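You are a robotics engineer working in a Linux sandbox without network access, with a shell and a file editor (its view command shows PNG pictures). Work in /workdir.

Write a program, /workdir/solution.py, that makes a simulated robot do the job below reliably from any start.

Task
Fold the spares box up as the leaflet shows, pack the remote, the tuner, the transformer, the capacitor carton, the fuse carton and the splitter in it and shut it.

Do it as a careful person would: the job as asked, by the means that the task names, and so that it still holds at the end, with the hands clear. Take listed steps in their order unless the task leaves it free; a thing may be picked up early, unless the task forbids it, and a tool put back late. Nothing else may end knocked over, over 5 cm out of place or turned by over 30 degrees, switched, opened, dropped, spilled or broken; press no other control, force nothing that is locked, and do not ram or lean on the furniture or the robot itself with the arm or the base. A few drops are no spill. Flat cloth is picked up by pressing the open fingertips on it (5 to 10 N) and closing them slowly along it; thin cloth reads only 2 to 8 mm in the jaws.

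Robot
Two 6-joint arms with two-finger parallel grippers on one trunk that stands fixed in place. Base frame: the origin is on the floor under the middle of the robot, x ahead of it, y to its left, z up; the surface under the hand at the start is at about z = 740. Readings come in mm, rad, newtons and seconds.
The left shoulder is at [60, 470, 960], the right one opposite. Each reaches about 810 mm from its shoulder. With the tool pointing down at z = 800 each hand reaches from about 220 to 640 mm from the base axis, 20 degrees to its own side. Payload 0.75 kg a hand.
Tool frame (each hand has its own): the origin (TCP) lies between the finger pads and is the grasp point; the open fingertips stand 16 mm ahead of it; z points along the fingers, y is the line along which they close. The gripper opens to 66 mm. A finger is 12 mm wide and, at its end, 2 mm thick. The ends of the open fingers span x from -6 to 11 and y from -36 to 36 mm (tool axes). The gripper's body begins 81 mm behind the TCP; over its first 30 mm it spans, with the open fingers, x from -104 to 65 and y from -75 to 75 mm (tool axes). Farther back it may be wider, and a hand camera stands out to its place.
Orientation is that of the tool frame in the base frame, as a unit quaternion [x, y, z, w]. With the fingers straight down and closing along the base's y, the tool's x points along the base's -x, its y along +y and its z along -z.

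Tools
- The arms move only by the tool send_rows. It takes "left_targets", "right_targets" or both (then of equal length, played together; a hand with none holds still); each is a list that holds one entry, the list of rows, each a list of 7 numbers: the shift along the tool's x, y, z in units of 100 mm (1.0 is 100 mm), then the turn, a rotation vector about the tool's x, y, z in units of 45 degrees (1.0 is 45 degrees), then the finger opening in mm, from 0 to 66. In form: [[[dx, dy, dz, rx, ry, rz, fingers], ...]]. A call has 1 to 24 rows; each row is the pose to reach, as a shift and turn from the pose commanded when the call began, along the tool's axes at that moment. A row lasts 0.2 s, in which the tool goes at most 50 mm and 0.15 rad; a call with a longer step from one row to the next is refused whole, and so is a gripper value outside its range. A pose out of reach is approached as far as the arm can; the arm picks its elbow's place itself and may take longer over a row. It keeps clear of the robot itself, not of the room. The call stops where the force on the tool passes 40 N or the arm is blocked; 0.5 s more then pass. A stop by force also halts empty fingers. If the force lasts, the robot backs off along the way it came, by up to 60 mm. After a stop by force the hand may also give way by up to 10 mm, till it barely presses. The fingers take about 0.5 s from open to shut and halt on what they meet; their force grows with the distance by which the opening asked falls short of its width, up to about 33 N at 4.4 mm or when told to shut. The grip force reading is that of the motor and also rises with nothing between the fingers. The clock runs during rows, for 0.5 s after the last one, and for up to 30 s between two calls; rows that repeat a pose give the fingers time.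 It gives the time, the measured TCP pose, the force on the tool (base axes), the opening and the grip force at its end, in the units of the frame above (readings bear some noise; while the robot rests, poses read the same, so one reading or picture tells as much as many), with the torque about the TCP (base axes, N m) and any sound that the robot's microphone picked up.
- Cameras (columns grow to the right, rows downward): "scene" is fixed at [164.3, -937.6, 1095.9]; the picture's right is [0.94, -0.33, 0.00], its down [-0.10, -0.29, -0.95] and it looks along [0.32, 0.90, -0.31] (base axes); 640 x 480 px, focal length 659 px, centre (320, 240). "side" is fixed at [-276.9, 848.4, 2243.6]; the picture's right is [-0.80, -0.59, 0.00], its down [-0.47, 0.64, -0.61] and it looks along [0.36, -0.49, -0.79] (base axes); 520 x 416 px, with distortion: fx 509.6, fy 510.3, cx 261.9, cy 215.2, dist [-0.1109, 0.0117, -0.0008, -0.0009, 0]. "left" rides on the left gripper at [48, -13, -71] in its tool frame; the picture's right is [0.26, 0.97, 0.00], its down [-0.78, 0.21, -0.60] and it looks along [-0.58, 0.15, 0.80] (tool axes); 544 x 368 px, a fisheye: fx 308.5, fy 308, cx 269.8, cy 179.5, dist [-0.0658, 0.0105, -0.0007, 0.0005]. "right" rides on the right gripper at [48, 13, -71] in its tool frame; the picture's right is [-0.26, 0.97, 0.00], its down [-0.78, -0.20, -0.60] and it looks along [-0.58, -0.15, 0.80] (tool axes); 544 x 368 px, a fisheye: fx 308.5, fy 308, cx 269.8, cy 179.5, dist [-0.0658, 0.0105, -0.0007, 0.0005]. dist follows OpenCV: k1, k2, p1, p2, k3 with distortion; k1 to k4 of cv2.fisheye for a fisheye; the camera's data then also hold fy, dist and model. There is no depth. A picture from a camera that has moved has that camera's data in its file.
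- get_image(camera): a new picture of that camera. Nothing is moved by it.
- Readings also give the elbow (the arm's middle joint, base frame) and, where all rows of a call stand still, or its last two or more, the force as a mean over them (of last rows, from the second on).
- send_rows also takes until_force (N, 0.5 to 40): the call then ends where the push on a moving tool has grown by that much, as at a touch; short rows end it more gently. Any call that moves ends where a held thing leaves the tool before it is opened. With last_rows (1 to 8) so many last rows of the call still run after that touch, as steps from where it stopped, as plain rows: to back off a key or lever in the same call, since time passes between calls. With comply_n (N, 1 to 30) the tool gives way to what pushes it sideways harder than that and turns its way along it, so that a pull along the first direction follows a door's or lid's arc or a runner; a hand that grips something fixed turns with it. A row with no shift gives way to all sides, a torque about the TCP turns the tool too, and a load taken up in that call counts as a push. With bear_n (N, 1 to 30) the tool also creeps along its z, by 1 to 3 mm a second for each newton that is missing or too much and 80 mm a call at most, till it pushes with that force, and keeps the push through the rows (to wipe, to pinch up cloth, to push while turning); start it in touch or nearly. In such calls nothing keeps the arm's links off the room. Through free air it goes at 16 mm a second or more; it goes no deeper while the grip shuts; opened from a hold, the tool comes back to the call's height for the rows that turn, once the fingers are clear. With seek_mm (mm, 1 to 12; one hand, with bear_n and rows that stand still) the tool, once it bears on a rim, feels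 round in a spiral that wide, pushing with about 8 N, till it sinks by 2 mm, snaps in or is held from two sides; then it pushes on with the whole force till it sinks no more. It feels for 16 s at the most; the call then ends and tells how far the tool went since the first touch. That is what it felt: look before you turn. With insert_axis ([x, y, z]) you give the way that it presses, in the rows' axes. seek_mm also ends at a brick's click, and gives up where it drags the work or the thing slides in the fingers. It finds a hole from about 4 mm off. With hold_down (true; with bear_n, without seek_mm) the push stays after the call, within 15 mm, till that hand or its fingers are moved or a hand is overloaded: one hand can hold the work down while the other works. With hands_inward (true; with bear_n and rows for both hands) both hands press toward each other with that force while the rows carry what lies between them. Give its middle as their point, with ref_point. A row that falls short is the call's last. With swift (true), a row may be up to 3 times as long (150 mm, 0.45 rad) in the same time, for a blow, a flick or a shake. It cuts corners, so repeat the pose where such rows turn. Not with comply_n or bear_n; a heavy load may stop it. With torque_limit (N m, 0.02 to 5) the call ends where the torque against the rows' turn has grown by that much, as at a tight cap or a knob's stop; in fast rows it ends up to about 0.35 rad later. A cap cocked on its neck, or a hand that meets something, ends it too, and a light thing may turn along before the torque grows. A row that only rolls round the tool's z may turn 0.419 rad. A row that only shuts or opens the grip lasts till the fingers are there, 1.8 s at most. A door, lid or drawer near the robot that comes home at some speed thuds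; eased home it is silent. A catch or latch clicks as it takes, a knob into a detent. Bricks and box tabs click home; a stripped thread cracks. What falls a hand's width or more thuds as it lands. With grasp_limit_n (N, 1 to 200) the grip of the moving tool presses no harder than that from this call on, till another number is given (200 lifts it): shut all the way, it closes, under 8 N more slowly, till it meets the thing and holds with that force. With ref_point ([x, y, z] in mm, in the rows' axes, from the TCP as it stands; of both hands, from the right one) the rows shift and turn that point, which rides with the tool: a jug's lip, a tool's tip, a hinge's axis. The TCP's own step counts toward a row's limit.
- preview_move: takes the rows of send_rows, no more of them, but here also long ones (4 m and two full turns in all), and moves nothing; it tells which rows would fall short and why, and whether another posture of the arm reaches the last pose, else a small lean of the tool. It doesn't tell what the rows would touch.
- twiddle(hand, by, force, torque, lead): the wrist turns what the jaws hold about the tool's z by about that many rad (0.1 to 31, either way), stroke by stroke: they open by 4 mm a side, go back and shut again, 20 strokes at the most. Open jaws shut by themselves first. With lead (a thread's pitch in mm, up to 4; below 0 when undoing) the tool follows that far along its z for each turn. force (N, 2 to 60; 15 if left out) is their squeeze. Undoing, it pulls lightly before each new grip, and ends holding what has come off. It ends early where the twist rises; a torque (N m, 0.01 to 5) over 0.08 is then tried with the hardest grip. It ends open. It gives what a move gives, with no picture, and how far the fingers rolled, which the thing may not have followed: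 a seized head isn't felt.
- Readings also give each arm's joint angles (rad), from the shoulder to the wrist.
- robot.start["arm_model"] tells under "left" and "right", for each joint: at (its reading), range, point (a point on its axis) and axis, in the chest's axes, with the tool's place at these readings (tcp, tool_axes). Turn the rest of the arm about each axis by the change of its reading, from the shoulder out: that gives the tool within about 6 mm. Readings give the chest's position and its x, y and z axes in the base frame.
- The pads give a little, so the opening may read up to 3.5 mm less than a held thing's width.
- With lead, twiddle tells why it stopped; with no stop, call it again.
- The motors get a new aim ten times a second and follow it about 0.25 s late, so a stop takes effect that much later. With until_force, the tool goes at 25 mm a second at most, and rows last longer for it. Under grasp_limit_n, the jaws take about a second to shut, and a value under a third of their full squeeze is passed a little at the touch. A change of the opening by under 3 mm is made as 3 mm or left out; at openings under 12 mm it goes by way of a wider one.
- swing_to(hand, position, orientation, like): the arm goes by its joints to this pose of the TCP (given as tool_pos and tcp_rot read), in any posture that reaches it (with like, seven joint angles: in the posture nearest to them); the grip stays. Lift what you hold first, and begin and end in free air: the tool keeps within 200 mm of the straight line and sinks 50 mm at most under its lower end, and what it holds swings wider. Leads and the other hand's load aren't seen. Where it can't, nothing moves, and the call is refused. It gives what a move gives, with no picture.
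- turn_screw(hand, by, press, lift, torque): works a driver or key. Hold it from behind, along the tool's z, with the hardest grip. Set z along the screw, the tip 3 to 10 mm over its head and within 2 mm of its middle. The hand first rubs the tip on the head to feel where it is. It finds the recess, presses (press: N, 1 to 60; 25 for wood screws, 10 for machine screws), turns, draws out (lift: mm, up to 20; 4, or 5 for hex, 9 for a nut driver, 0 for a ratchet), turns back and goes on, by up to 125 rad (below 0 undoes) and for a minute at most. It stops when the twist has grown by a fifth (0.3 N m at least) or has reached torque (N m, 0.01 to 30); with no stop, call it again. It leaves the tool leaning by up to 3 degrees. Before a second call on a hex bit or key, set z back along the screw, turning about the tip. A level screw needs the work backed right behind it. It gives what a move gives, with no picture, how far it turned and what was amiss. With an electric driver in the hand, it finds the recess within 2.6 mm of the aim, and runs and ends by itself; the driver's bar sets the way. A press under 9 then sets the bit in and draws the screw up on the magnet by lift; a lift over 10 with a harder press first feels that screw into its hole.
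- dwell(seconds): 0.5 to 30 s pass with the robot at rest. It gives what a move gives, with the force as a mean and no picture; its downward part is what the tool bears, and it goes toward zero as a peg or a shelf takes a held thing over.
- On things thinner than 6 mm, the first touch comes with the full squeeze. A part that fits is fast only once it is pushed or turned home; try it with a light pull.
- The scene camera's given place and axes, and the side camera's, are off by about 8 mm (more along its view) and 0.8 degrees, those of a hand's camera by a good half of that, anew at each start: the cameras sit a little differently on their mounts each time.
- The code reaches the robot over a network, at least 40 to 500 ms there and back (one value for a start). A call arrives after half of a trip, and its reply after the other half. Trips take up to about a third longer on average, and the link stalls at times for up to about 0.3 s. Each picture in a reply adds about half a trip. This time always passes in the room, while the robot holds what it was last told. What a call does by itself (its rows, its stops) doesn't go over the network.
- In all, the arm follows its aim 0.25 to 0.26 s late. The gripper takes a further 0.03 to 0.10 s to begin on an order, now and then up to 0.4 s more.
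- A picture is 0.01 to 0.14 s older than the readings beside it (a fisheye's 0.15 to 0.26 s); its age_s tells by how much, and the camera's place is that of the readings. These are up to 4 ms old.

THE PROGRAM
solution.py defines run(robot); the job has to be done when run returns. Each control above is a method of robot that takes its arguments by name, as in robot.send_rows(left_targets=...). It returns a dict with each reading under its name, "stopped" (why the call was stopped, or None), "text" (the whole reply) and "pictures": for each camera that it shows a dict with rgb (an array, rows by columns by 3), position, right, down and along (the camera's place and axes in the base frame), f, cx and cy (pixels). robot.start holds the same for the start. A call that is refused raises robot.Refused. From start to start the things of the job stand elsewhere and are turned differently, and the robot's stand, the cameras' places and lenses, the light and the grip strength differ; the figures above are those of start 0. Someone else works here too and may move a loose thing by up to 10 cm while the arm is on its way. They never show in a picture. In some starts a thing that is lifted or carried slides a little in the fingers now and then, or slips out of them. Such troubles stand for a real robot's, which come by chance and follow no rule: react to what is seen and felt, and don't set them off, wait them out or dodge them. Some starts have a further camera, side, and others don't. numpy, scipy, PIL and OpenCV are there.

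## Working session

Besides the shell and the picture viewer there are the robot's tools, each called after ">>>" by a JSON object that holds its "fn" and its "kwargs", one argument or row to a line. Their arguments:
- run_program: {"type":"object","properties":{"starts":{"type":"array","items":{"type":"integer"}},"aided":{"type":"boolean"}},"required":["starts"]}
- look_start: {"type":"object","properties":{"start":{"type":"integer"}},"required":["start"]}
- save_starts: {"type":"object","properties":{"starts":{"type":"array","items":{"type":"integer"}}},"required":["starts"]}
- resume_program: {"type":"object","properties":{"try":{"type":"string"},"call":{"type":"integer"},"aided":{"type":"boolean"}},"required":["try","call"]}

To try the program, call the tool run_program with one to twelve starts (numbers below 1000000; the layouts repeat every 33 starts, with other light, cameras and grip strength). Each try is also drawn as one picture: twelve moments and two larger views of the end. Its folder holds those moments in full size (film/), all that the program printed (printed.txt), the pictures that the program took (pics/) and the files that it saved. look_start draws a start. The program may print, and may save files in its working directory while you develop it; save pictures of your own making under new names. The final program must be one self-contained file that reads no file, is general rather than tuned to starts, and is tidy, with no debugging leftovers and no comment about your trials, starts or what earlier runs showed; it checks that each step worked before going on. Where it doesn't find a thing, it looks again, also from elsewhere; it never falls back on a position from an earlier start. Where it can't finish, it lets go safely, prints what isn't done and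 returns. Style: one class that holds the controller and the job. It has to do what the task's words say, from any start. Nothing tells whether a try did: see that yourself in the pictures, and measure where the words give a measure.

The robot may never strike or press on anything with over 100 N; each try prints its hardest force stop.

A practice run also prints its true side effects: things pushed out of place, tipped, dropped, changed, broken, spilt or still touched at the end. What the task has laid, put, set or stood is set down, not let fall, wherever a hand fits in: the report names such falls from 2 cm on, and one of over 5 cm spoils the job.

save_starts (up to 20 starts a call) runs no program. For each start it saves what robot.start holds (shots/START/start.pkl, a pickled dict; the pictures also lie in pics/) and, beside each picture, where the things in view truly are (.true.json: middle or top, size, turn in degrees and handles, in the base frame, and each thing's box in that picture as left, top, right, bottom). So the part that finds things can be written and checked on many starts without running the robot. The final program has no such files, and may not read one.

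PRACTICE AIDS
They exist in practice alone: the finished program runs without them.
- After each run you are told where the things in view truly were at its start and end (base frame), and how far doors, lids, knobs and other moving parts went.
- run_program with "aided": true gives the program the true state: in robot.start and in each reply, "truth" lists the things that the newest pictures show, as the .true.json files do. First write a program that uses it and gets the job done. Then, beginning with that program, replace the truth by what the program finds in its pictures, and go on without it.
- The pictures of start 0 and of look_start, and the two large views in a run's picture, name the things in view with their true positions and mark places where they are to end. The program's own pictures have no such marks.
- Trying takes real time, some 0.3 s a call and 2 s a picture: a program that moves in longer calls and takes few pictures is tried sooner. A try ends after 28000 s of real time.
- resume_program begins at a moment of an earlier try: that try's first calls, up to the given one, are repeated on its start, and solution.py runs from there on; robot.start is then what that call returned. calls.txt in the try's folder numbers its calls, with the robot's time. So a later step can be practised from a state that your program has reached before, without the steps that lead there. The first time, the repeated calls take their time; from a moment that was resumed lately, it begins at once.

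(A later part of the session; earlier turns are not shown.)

View /workdir/v/m.png

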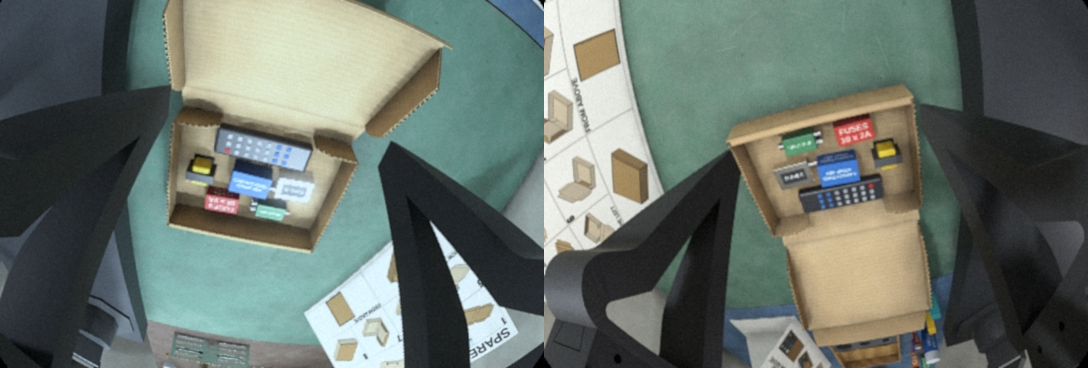

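```bash
cd /workdir && ls && wc -l src/*.py && cat sol_dev.py && cat build
```

```text
__pycache__
build
cal0.py
cal1.pkl
cal1.py
cal2.py
cal3.pkl
cal3.py
cal4.py
cam.py
cams.pkl
chk.py
col.py
collect44.py
crop.py
dP.npy
dP4.npy
design.py
dev.py
dev2.py
dry.py
dry2.py
dryrun.py
err.npy
fing.py
fit0.py
job.py
kin.py
kp0.py
lag0.py
lag1.py
lag2.py
lag3.py
lay.py
leaf.py
leaf2.py
lf
lg
load.py
load45.py
lq
ls_
mask_left.npy
mask_right.npy
mont.py
ops.py
ops2.py
ov.py
parts.py
pics
plat.py
qerr.py
reach.py
reach2.py
reach3.py
runs
sc.py
scan.pkl
shots
sol_dev.py
solution.py
src
src_050
src_052
st
st2
start0
t18.py
t27.py
t_cal.py
t_col.py
t_it.py
t_it2.py
t_leaf.py
t_map.py
t_map2.py
t_meas.py
t_pack.py
t_plan.py
t_prev.py
t_prev2.py
t_prev3.py
t_prev4.py
t_pw.py
t_r.py
t_scan.py
t_scan2.py
t_show.py
t_spot.py
t_spot2.py
t_vis.py
top.py
v
wing1.py
wrap.py
  291 src/a_head.py
  182 src/b_motion.py
  180 src/c_vision.py
   59 src/d_map.py
   89 src/e_work.py
  156 src/f_tray.py
  136 src/g_lid.py
  178 src/h_spares.py
   82 src/z_run.py
 1353 total
import sys; sys.path.insert(0,'/workdir')
from wrap import *
def run(robot):
    d=Dev(robot); d.TRUE_HINGES=False
    d.go(last=None)
#!/bin/bash
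cd /workdir; cat src/[a-z]_*.py > job.py
```

```bash
cd /workdir && cat src/a_head.py src/b_motion.py
```

```text
"""Folds the spares box from its flat blank, packs the six spares in it and shuts it.

Lengths are in mm, forces in N, joint angles in rad and all other angles in degrees. The box frame has its origin on
the mat under the middle of the base, X across the box (away from the robot) and Y toward the lid.
"""
import re
from collections import namedtuple
from contextlib import suppress
from itertools import product

import cv2
import numpy as np
from scipy.spatial.transform import Rotation

X, Y, Z = np.eye(3)
TABLE = 740.0
SIDE = {'left': 1, 'right': -1}
OTHER = {'left': 'right', 'right': 'left'}


class Trouble(Exception):
    """A move was stopped or cannot be made, or a step did not work."""


# ---------------------------------------------------------------- vectors and turns

def sin(angle):
    return np.sin(np.radians(angle))


def cos(angle):
    return np.cos(np.radians(angle))


def unit(v):
    return v / (np.linalg.norm(v, axis=-1, keepdims=True) + 1e-12)


def turned(rotvec):
    return cv2.Rodrigues(np.asarray(rotvec, float))[0]


def rot(axis, angle):
    return turned(axis * np.radians(angle))


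def rotvec(matrix):
    return Rotation.from_matrix(matrix).as_rotvec()


def axes(z, y):
    """Tool axes with the fingers along z, closing along y."""
    z = unit(z)
    y = unit(y - z * (y @ z))
    return np.c_[np.cross(y, z), y, z]


def down(hand, heading=0, inward=0, ahead=0):
    """Tool axes with the fingers down. The camera looks ahead at heading 0 and toward the other arm at 90; the
    fingers lean toward the other arm by inward and away from the robot by ahead."""
    return rot(Y, -ahead) @ rot(X, -SIDE[hand] * inward) @ rot(Z, -SIDE[hand] * heading) @ rot(Y, 180)


# ---------------------------------------------------------------- arms

UPPER_ARM, FOREARM, HAND, CRANK = np.hypot(300, 60), 300.0, 199.6, np.arctan2(60, 300)
JOINT_LOW = np.array([-3.05, -1.81, 0.25, -3.05, -1.83, -3.05])
JOINT_HIGH = np.array([3.05, 1.22, 3.1, 3.05, 2.19, 3.05])
STIFFNESS = np.array([92, 300, 190, 55, 100, 15]) * 1e3
GIVE = np.array([2.2, 2.2, 0.67])  # of a hand over the bench, in mm for each newton
# Expected errors of an arm: joint zeros, shift and tilt of its foot, shift and tilt of its camera.
ARM_SPREAD = np.repeat([0.02, 0.01, 0.01, 0.05, 0.05, 0.05, 6, 0.006, 3, 0.005], [1] * 6 + [3] * 4)
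TIP, TIP_OUTER, TIP_INNER = (4.4, 0, 16), (9.3, 0, 16), (-0.5, 0, 16)
FINGER = np.array([(x, y, 16 - u) for u in range(61) for x in (-0.5 - 0.21 * u, 9.3 + 0.35 * u)
                   for y in (33 + 0.09 * u, 35.1 + 0.42 * u)])
BALLS = np.array([(22, 0, -100, 43), (-70, 0, -126, 39), (1, 45, -86, 31), (1, -45, -86, 31)])  # round the gripper

# A waypoint: the tool point `at` is at p with axes R and the given opening, and pushes with `push`.
Way = namedtuple('Way', 'p R grip push at', defaults=(66, np.zeros(3), np.zeros(3)))


def way(p, R, grip, push=(0, 0, 0), at=TIP):
    return Way(np.array(p, float), R, grip, np.array(push, float), np.array(at, float))


def raised(waypoint, height):
    return waypoint._replace(p=waypoint.p + height * Z, push=np.zeros(3))


def pin(hand, x, y, force, inward=30, ahead=0):
    """The shut fingertips pressing on flat card."""
    return way((x, y, CARD), down(hand, 90, inward, ahead), 0, -force * Z, TIP_OUTER)


def jaw(R, sx, x=TIP_OUTER[0]):
    """The inside of the open fingertip that stands toward sx along X."""
    return np.array([x, 33 * np.sign(R[0, 1] * sx), 16])


def shoulder(hand):
    return np.array([60, 470 * SIDE[hand], 960.0])


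def forward(hand, q):
    """Place and axes of the tool, and a point on and the direction of each joint's axis."""
    s = -SIDE[hand]
    swing = turned(Z * s * q[0])
    fore = swing @ turned(Y * (q[1] + q[2]))
    twist = fore @ turned(Z * s * q[3])
    R = twist @ turned(Y * q[4]) @ turned(Z * s * q[5])
    elbow = shoulder(hand) + swing @ turned(Y * (q[1] + CRANK))[:, 2] * UPPER_ARM
    wrist = elbow + fore[:, 2] * FOREARM
    pivots = np.array([shoulder(hand)] * 2 + [elbow] + [wrist] * 3)
    return wrist + R[:, 2] * HAND, R, pivots, np.array(
        [s * Z, swing[:, 1], swing[:, 1], s * fore[:, 2], twist[:, 1], s * R[:, 2]])


def inverse(hand, p, R):
    """Joint angles for a tool pose, or None where it is out of reach."""
    s = -SIDE[hand]
    w = p - R[:, 2] * HAND - shoulder(hand)
    bend = (w @ w - UPPER_ARM ** 2 - FOREARM ** 2) / (2 * UPPER_ARM * FOREARM)
    if abs(bend) > 1:
        return None
    swing, bend = np.arctan2(w[1], w[0]), np.arccos(bend)
    lift = np.arctan2(np.hypot(*w[:2]), w[2]) - np.arctan2(FOREARM * np.sin(bend), UPPER_ARM + FOREARM * np.cos(bend))
    M = (turned(Z * swing) @ turned(Y * (lift + bend))).T @ R
    q = np.array([s * swing, lift - CRANK, bend + CRANK, s * np.arctan2(M[1, 2], M[0, 2]),
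                  np.arccos(np.clip(M[2, 2], -1, 1)), s * np.arctan2(M[2, 1], -M[2, 0])])
    return q if (q > JOINT_LOW).all() and (q < JOINT_HIGH).all() else None


def led(hand, q, sense, push=(0, 0, 0)):
    """The pose to command for the joints to be at q against gravity, friction (in the sense of motion) and a push."""
    p, _, pivots, directions = forward(hand, q)
    upper, fore, tool = np.diff([*pivots[1:4], p], axis=0) @ np.cross(directions[1], Z) / 300
    load1, load2 = upper + 0.65 * fore + 0.2 * tool, fore + 0.3 * tool
    sag = np.array([0, 18.8 * load1, 5.5 * load2, 0, 8.6 * tool, 0])
    friction = np.array([4.0, 2.6 + 8.0 * abs(load1), 4.0 + 3.8 * abs(load2), 2.6, 1.2, 5.0])
    lead = (friction * sense - sag) / 1e3 + np.cross(directions, p - pivots) @ push / STIFFNESS
    return forward(hand, q + lead)[:2]


def clearance(hand, q):
    """How far the gripper stays from the robot's platform and from its arm's foot."""
    p, R = forward(hand, q)[:2]
    x, y, z = (p + BALLS[:, :3] @ R.T).T
    platform = np.hypot(np.maximum(x - 178, 0), np.maximum(z - 833, 0))
    return (np.minimum(platform, np.hypot(x - 60, abs(y) - 470) - 112) - BALLS[:, 3]).min()


def true_pose(hand, q, errors):
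    p, R = forward(hand, q + errors[:6])[:2]
    tilt = turned(errors[9:12])
    return shoulder(hand) + errors[6:9] + tilt @ (p - shoulder(hand)), tilt @ R


def project(view, points, eye, R):
    """Pixels of points in a hand's fisheye camera."""
    local = (points - eye) @ R
    radius = np.hypot(local[..., 0], local[..., 1]) + 1e-9
    t = np.arctan2(radius, local[..., 2])
    scale = t * np.polyval([*view.lens['dist'][::-1], 1], np.minimum(t * t, 2)) / radius
    return local[..., :2] * scale[..., None] * [view.lens['f'], view.lens['fy']] + [view.lens['cx'], view.lens['cy']]


def silhouette(view, pixels):
    """The part of a picture that the box covers, given the pixels of its rim's points."""
    covered = np.zeros_like(view.kind)
    for panel in range(len(PANELS)):
        cv2.fillPoly(covered, [np.int32(pixels[RIM_PANEL == panel] * 4)], 1, shift=2)
    return covered


def pick(image, pixels, smooth=False):
    """Values of an image at pixels, 0 outside it."""
    grid = np.float32(pixels if pixels.ndim == 3 else pixels[None])
    values = cv2.remap(image, grid, None, cv2.INTER_LINEAR if smooth else cv2.INTER_NEAREST)
    return values if pixels.ndim == 3 else values[0]


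def grid(xs, ys):
    """Points on the mat, x along the rows and y along the columns."""
    return np.stack(np.meshgrid(xs, ys, [TABLE], indexing='ij'), -1)[:, :, 0]


def within(points, x, y, turn, length, width):
    """Whether points lie over a rectangle."""
    return (abs(((points - [x, y, 0]) @ rot(Z, turn))[..., :2]) <= [length / 2, width / 2]).all(-1)


# A picture with the joint angles it was taken at, its redness, blueness and brightness relative to the mat's, an
# image in which card stands out against mat, how near each pixel is to a sharp edge, and what it shows.
View = namedtuple('View', 'hand q lens tint contrast sharp kind')
UNSEEN, MAT, CARDBOARD, THING = range(4)
MAT_TINT, GREY = np.array([-0.21, -0.11, 4.8]), np.array([0.19, 0.1, 0])
CELL = 4
BENCH = grid(np.arange(100, 760, CELL), np.arange(-760, 700, CELL))

# The spares in the order of packing: size of the body, redness, blueness and brightness, and place in the box.
Spare = namedtuple('Spare', 'length width height colour place')
SPARES = {'remote': Spare(130, 42, 18, (-0.1, 0.2, -0.45), (0, 57)),
          'tuner': Spare(54, 38, 17, (0, -0.1, 0.15), (66, 1)),
          'transformer': Spare(40, 34, 30, (0.1, -0.65, -0.12), (-72, 1)),
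          'capacitor carton': Spare(55, 36, 30, (-0.55, 0.55, 0), (-8, 1)),
          'fuse carton': Spare(50, 30, 22, (0.8, -0.05, 0.12), (-35, -45)),
          'splitter': Spare(52, 26, 20, (-0.62, -0.35, 0.05), (35, -45))}


# ---------------------------------------------------------------- the box

CARD = 2.6
NAME = {-1: 'near', 1: 'far'}


def ear(sx, sy):
    return f"{NAME[sx]} {'back' if sy > 0 else 'front'} ear"


def after(angle, *groups):
    """The groups of rising angles without the angles up to this one."""
    return [[a for a in group if a > angle] for group in groups if group[-1] > angle]


def mirrored(corners):
    return corners + [(-x, y) for x, y in corners[::-1]]


def panels():
    """Each panel of the flat blank: parent, direction away from its hinge, the hinge's distance and the outline."""
    table = {
        'base': (None, Y, 0, mirrored([(116.5, -91.6), (116.5, 91.6)])),
        'front wall': ('base', -Y, 91.6, mirrored([(117.5, -91.6), (117.5, -139.7)])),
        'wall top': ('front wall', -Y, 139.7, mirrored([(114.2, -139.7), (114, -146.3)])),
        'inner wall': ('wall top', -Y, 146.3, mirrored(
            [(114, -146.3), (111.2, -191.2), (82.3, -191.2), (80.7, -194.2), (49, -194.2), (47.3, -191.2)])),
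        'back wall': ('base', Y, 91.6, mirrored([(116.8, 91.6), (116.8, 139.6)])),
        'lid': ('back wall', Y, 139.6, mirrored([(112.5, 139.6), (112.5, 312.5)])),
        'flap': ('lid', Y, 312.5, mirrored([(107.7, 312.5), (96.3, 352.3)]))}
    for sx, name in NAME.items():
        for part, parent, away, hinge, corners in (
                ('side', 'base', sx * X, 116.5, [(116.5, -88.3), (164.5, -88.3), (164.5, 88.3), (116.5, 88.3)]),
                ('front ear', name + ' side', -Y, 88.3,
                 [(120, -88.3), (120, -147.2), (152.7, -147.2), (162.7, -127.3), (162.7, -88.3)]),
                ('back ear', name + ' side', Y, 88.3,
                 [(119.5, 88.3), (119.5, 144.2), (153, 144.2), (162.7, 124.3), (162.7, 88.3)]),
                ('wing', 'lid', sx * X, 112, [(112.5, 145.7), (119, 147.3), (128.3, 152.7), (136.3, 161.7),
                                              (144.7, 175), (152.3, 190), (152.3, 290.3), (112.5, 306)])):
            table[f'{name} {part}'] = (parent, away, hinge, [(sx * x, y) for x, y in corners])
    return table


def rim_points():
    """Points round all panels of the flat blank: place, outward normal, panel, and whether clear of a corner."""
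    rows = []
    for panel, (*_, corners) in enumerate(PANELS.values()):
        corners = np.c_[corners, np.full(len(corners), CARD / 2)]
        sense = np.sign(cv2.contourArea(np.float32(corners[:, :2]), True))
        for a, b in zip(corners, np.roll(corners, -1, 0)):
            for k, p in enumerate(np.linspace(a, b, int(np.linalg.norm(b - a) / 5) + 1, endpoint=False)):
                rows.append((p, sense * np.cross(unit(b - a), Z), panel, k > 0))
    return map(np.array, zip(*rows))


PANELS = panels()
RIM, RIM_NORMAL, RIM_PANEL, RIM_PLAIN = rim_points()
# The state: both arms' errors, the box's x, y and turn, and the angle of each hinge.
ARM = {'left': slice(0, 18), 'right': slice(18, 36)}
POSE = slice(36, 39)
HINGE = {name: 39 + k for k, name in enumerate(list(PANELS)[1:])}
STATE_SIZE = 39 + len(HINGE)


def lid_frame(wall, lid):
    """The lid's hinge, its direction away from that and its inward normal, at these angles of back wall and lid."""
    return np.array([0, 91.6 + 48 * cos(wall), CARD / 2 + 48 * sin(wall)]), *rot(X, wall + lid).T[1:]


def folded_rim(state):
    """The rim's points in the base frame, with their outward normals and their panels' normals."""
    x, y, turn = state[POSE]
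    frames = {'base': (rot(Z, turn), np.array([x, y, TABLE]))}
    for name, index in HINGE.items():
        parent, away, distance, _ = PANELS[name]
        R, origin = frames[parent]
        hinge, fold = away * distance + Z * CARD / 2, rot(np.cross(away, Z), state[index])
        frames[name] = R @ fold, origin + R @ (hinge - fold @ hinge)
    R, origin = (np.array(column)[RIM_PANEL] for column in zip(*frames.values()))
    return np.einsum('nij,nj->ni', R, RIM) + origin, np.einsum('nij,nj->ni', R, RIM_NORMAL), R[:, :, 2]


# Looks for the first survey: x, distance from the middle, z, and heading, inward and ahead as in down().
SURVEY = [(330, 200, 1000, 0, 10, -10), (310, 150, 930, -30, 40, 0), (490, 470, 1010, -75, 35, 15),
          (430, 460, 1050, -15, 15, -15), (280, 500, 1010, 50, -20, -15), (490, 490, 1040, 115, -20, 0),
          (400, 210, 920, 165, -15, 20), (450, -10, 900, 105, 40, -5), (310, 130, 890, 20, -5, -5)]
OVERVIEW = [look for look in SURVEY if look[2] >= 1000]


class Job:
    """The controller of both arms, what they have seen, and the job."""

    def __init__(self, robot):
        self.robot = robot
        self.state = np.zeros(STATE_SIZE)
        self.state[POSE] = 390, -100, 0
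        self.clicks, self.loaded = 0, False
        self.read(robot.start)
        self.aim, self.command, self.sense, self.mount, self.fingers, self.spares = {}, {}, {}, {}, {}, {}
        for hand in SIDE:
            p, R = self.reading[hand]
            lens = robot.start['pictures'][hand]
            self.mount[hand] = (R.T @ (lens['position'] - p),
                                turned(rotvec(R.T @ np.c_[lens['right'], lens['down'], lens['along']])))
            self.sense[hand] = np.zeros(6)
            self.command[hand] = p + [2, 0, 9], down(hand)
            self.aim[hand] = Way(p, R)

    # ------------------------------------------------------------ moving

    def read(self, reply):
        self.reply = reply
        self.clicks += str(reply.get('heard')).count('click')
        self.joints = {hand: np.delete(reply[hand + '_joint angles'], 2) for hand in SIDE}
        self.reading = {hand: (np.array(reply[hand + '_tool_pos']),
                               Rotation.from_quat(reply[hand + '_tcp_rot']).as_matrix()) for hand in SIDE}

    def wait(self, seconds):
        self.read(self.robot.dwell(seconds=seconds))

    def pose(self, hand):
        return true_pose(hand, self.joints[hand], self.state[ARM[hand]])

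    def tip(self, hand):
        """Where the point of the tool that was last aimed has got to."""
        p, R = self.pose(hand)
        return p + R @ self.aim[hand].at

    def opening(self, hand):
        return self.reply[hand + '_opening']

    def solve(self, hand, way):
        """Joint readings at which the hand truly is at the waypoint, or None where it is out of reach."""
        errors = self.state[ARM[hand]]
        tilt = turned(errors[9:12]).T
        p = shoulder(hand) + tilt @ (way.p - way.R @ way.at - shoulder(hand) - errors[6:9])
        q = inverse(hand, p, tilt @ way.R)
        return None if q is None else q - errors[:6]

    def joints_for(self, hand, way):
        q = self.solve(hand, way)
        if q is None:
            raise Trouble(f'the {hand} hand cannot reach {way.p.round()}')
        return q

    def samples(self, paths, speed, turn):
        """The waypoints of both hands, cut into steps of one row: for each row, hand -> waypoint."""
        rows = [{hand: self.aim[hand] for hand in paths}]
        for i in range(max(map(len, paths.values()))):
            legs = {}
            for hand, path in paths.items():
                a, b = rows[-1][hand], path[min(i, len(path) - 1)]
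                legs[hand] = a._replace(p=a.p + a.R @ np.subtract(b.at, a.at)), b, rotvec(a.R.T @ b.R)
            count = max(max(np.linalg.norm(b.p - a.p) / speed, np.degrees(np.linalg.norm(spin)) / turn)
                        for a, b, spin in legs.values())
            for u in np.linspace(0, 1, int(count) + 2)[1:]:
                rows.append({hand: b._replace(p=a.p + (b.p - a.p) * u, R=a.R @ turned(spin * u),
                                              push=a.push + (b.push - a.push) * u)
                             for hand, (a, b, spin) in legs.items()})
        return rows[1:]

    def commands(self, rows):
        """For each row, hand -> pose to command and waypoint; too long steps are split."""
        last = {hand: (self.command[hand], self.joints_for(hand, self.aim[hand])) for hand in rows[0]}
        for row in rows:
            legs = {}
            for hand, way in row.items():
                (p0, R0), q0 = last[hand]
                q = self.joints_for(hand, way)
                self.sense[hand] = np.clip(self.sense[hand] + (q - q0) / 0.001, -1, 1)
                p, R = led(hand, q, self.sense[hand], way.push)
                legs[hand], last[hand] = (p0, R0, p - p0, rotvec(R0.T @ R)), ((p, R), q)
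            count = max(max(np.linalg.norm(leg[2]) / 48, np.linalg.norm(leg[3]) / 0.145) for leg in legs.values())
            for u in np.linspace(0, 1, int(count) + 2)[1:]:
                yield {hand: ((p0 + shift * u, R0 @ turned(spin * u)), row[hand])
                       for hand, (p0, R0, shift, spin) in legs.items()}

    def send(self, rows):
        """Plays up to 24 rows of commands(). A stop is harmless where card slid off the fingers, or where the
        reading of a hand that holds the box down passed the limit; then it gives the number of that row."""
        targets = {}
        for hand in rows[0]:
            p0, R0 = self.command[hand]
            targets[hand + '_targets'] = [[
                np.r_[R0.T @ (p - p0) / 100, rotvec(R0.T @ R) / (np.pi / 4), way.grip].tolist()
                for (p, R), way in (row[hand] for row in rows)]]
        try:
            self.read(self.robot.send_rows(**targets))
        except self.robot.Refused as refusal:
            raise Trouble(refusal) from refusal
        stopped = self.reply['stopped'] or ''
        harmless = ('left the tool' in stopped and not self.loaded or
                    any(f'{hand} hand): the force' in stopped and self.aim[hand].push[2] < -17 for hand in SIDE))
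        last = int(re.search(r'\d+', stopped)[0]) if harmless else None
        for hand in rows[0]:
            self.command[hand], self.aim[hand] = rows[:last][-1][hand]
        for hand in SIDE:
            if stopped or any(key.startswith(hand + ' hand out of reach') for key in self.reply):
                self.command[hand] = led(hand, self.joints[hand], 0)
                if not harmless:
                    self.aim[hand] = Way(*self.pose(hand), self.aim[hand].grip)
        if stopped and not harmless:
            raise Trouble(stopped)
        return last

    def move(self, paths, speed=25, turn=6.5, hold=0, trim=False):
        """Plays hand -> waypoint(s) together at up to speed and turn per row, then stays for hold rows.
        With trim the hands end in free air, and what they are off by is made up for from then on."""
        paths = {hand: path if isinstance(path, list) else [path] for hand, path in paths.items()}
        rows = self.samples(paths, speed, turn)
        rows, stops = list(self.commands(rows + rows[-1:] * hold)), 0
        while rows:
            last = self.send(rows[:24])
            stops += last is not None
            if stops > 5:
                self.aim = {hand: Way(*self.pose(hand), self.aim[hand].grip) for hand in SIDE}
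                raise Trouble(self.reply['stopped'])
            rows = rows[24:] if last is None else list(self.commands(
                [self.aim | {hand: row[hand][1] for hand in row} for row in rows[last - 1:]]))
        for hand in paths if trim else ():
            self.command[hand] = led(hand, self.joints[hand], self.sense[hand])

    def travel(self, goals, speed=42, **options):
        """Goes through free air: the tool on a straight line, turning as it does when the joints go straight."""
        ends = {hand: [self.joints_for(hand, way) for way in (self.aim[hand], goal)] for hand, goal in goals.items()}
        shares = np.linspace(0, 1, int(max(abs(b - a).max() for a, b in ends.values()) / 0.12) + 2)[1:-1]
        paths = {}
        for hand, (a, b) in ends.items():
            errors, paths[hand] = self.state[ARM[hand]], []
            first, last = true_pose(hand, a, errors)[0], true_pose(hand, b, errors)[0]
            for u in shares:
                swung = Way(*true_pose(hand, a + (b - a) * u, errors), goals[hand].grip)
                straight = swung._replace(p=first + (last - first) * u)
                q = self.solve(hand, straight)
                paths[hand].append(straight if q is not None and q[4] > 0.25 else swung)
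            paths[hand].append(goals[hand])
        self.move(paths, speed, 8, **options)

    def rest(self, *hands):
        self.travel({hand: Way(np.array([330, 400 * SIDE[hand], 1030.0]), down(hand, 20)) for hand in hands})

    def airborne(self, hand, waypoint):
        """A waypoint in free air, leaning away from the shoulder as far as the reach needs."""
        axis = unit(np.cross(waypoint.p - shoulder(hand), Z))
        for lean in range(0, 60, 3):
            leaning = waypoint._replace(R=rot(axis, lean) @ waypoint.R, push=np.zeros(3))
            q = self.solve(hand, leaning)
            if q is not None and q[2] > 0.75 and q[1] < 1.05:
                return leaning
        return waypoint

    def lift(self, *hands):
        """Stops pushing sideways and goes straight up till the fingers are clear of the tray."""
        aims = {hand: self.aim[hand] for hand in hands}
        self.move({hand: [aim._replace(push=aim.push * Z), raised(aim, max(TABLE + 90 - aim.p[2], 10))]
                   for hand, aim in aims.items()})

    def let_go(self, *hands):
        """Opens the fingers a little where they are and takes the hands up."""
        loose = {hand: way(self.tip(hand), self.aim[hand].R, min(self.opening(hand) + 12, 66), at=self.aim[hand].at)
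                 for hand in hands}
        self.move(loose, hold=2)
        self.move({hand: self.airborne(hand, raised(w, max(TABLE + 90 - w.p[2], 40))) for hand, w in loose.items()}, 12)
```

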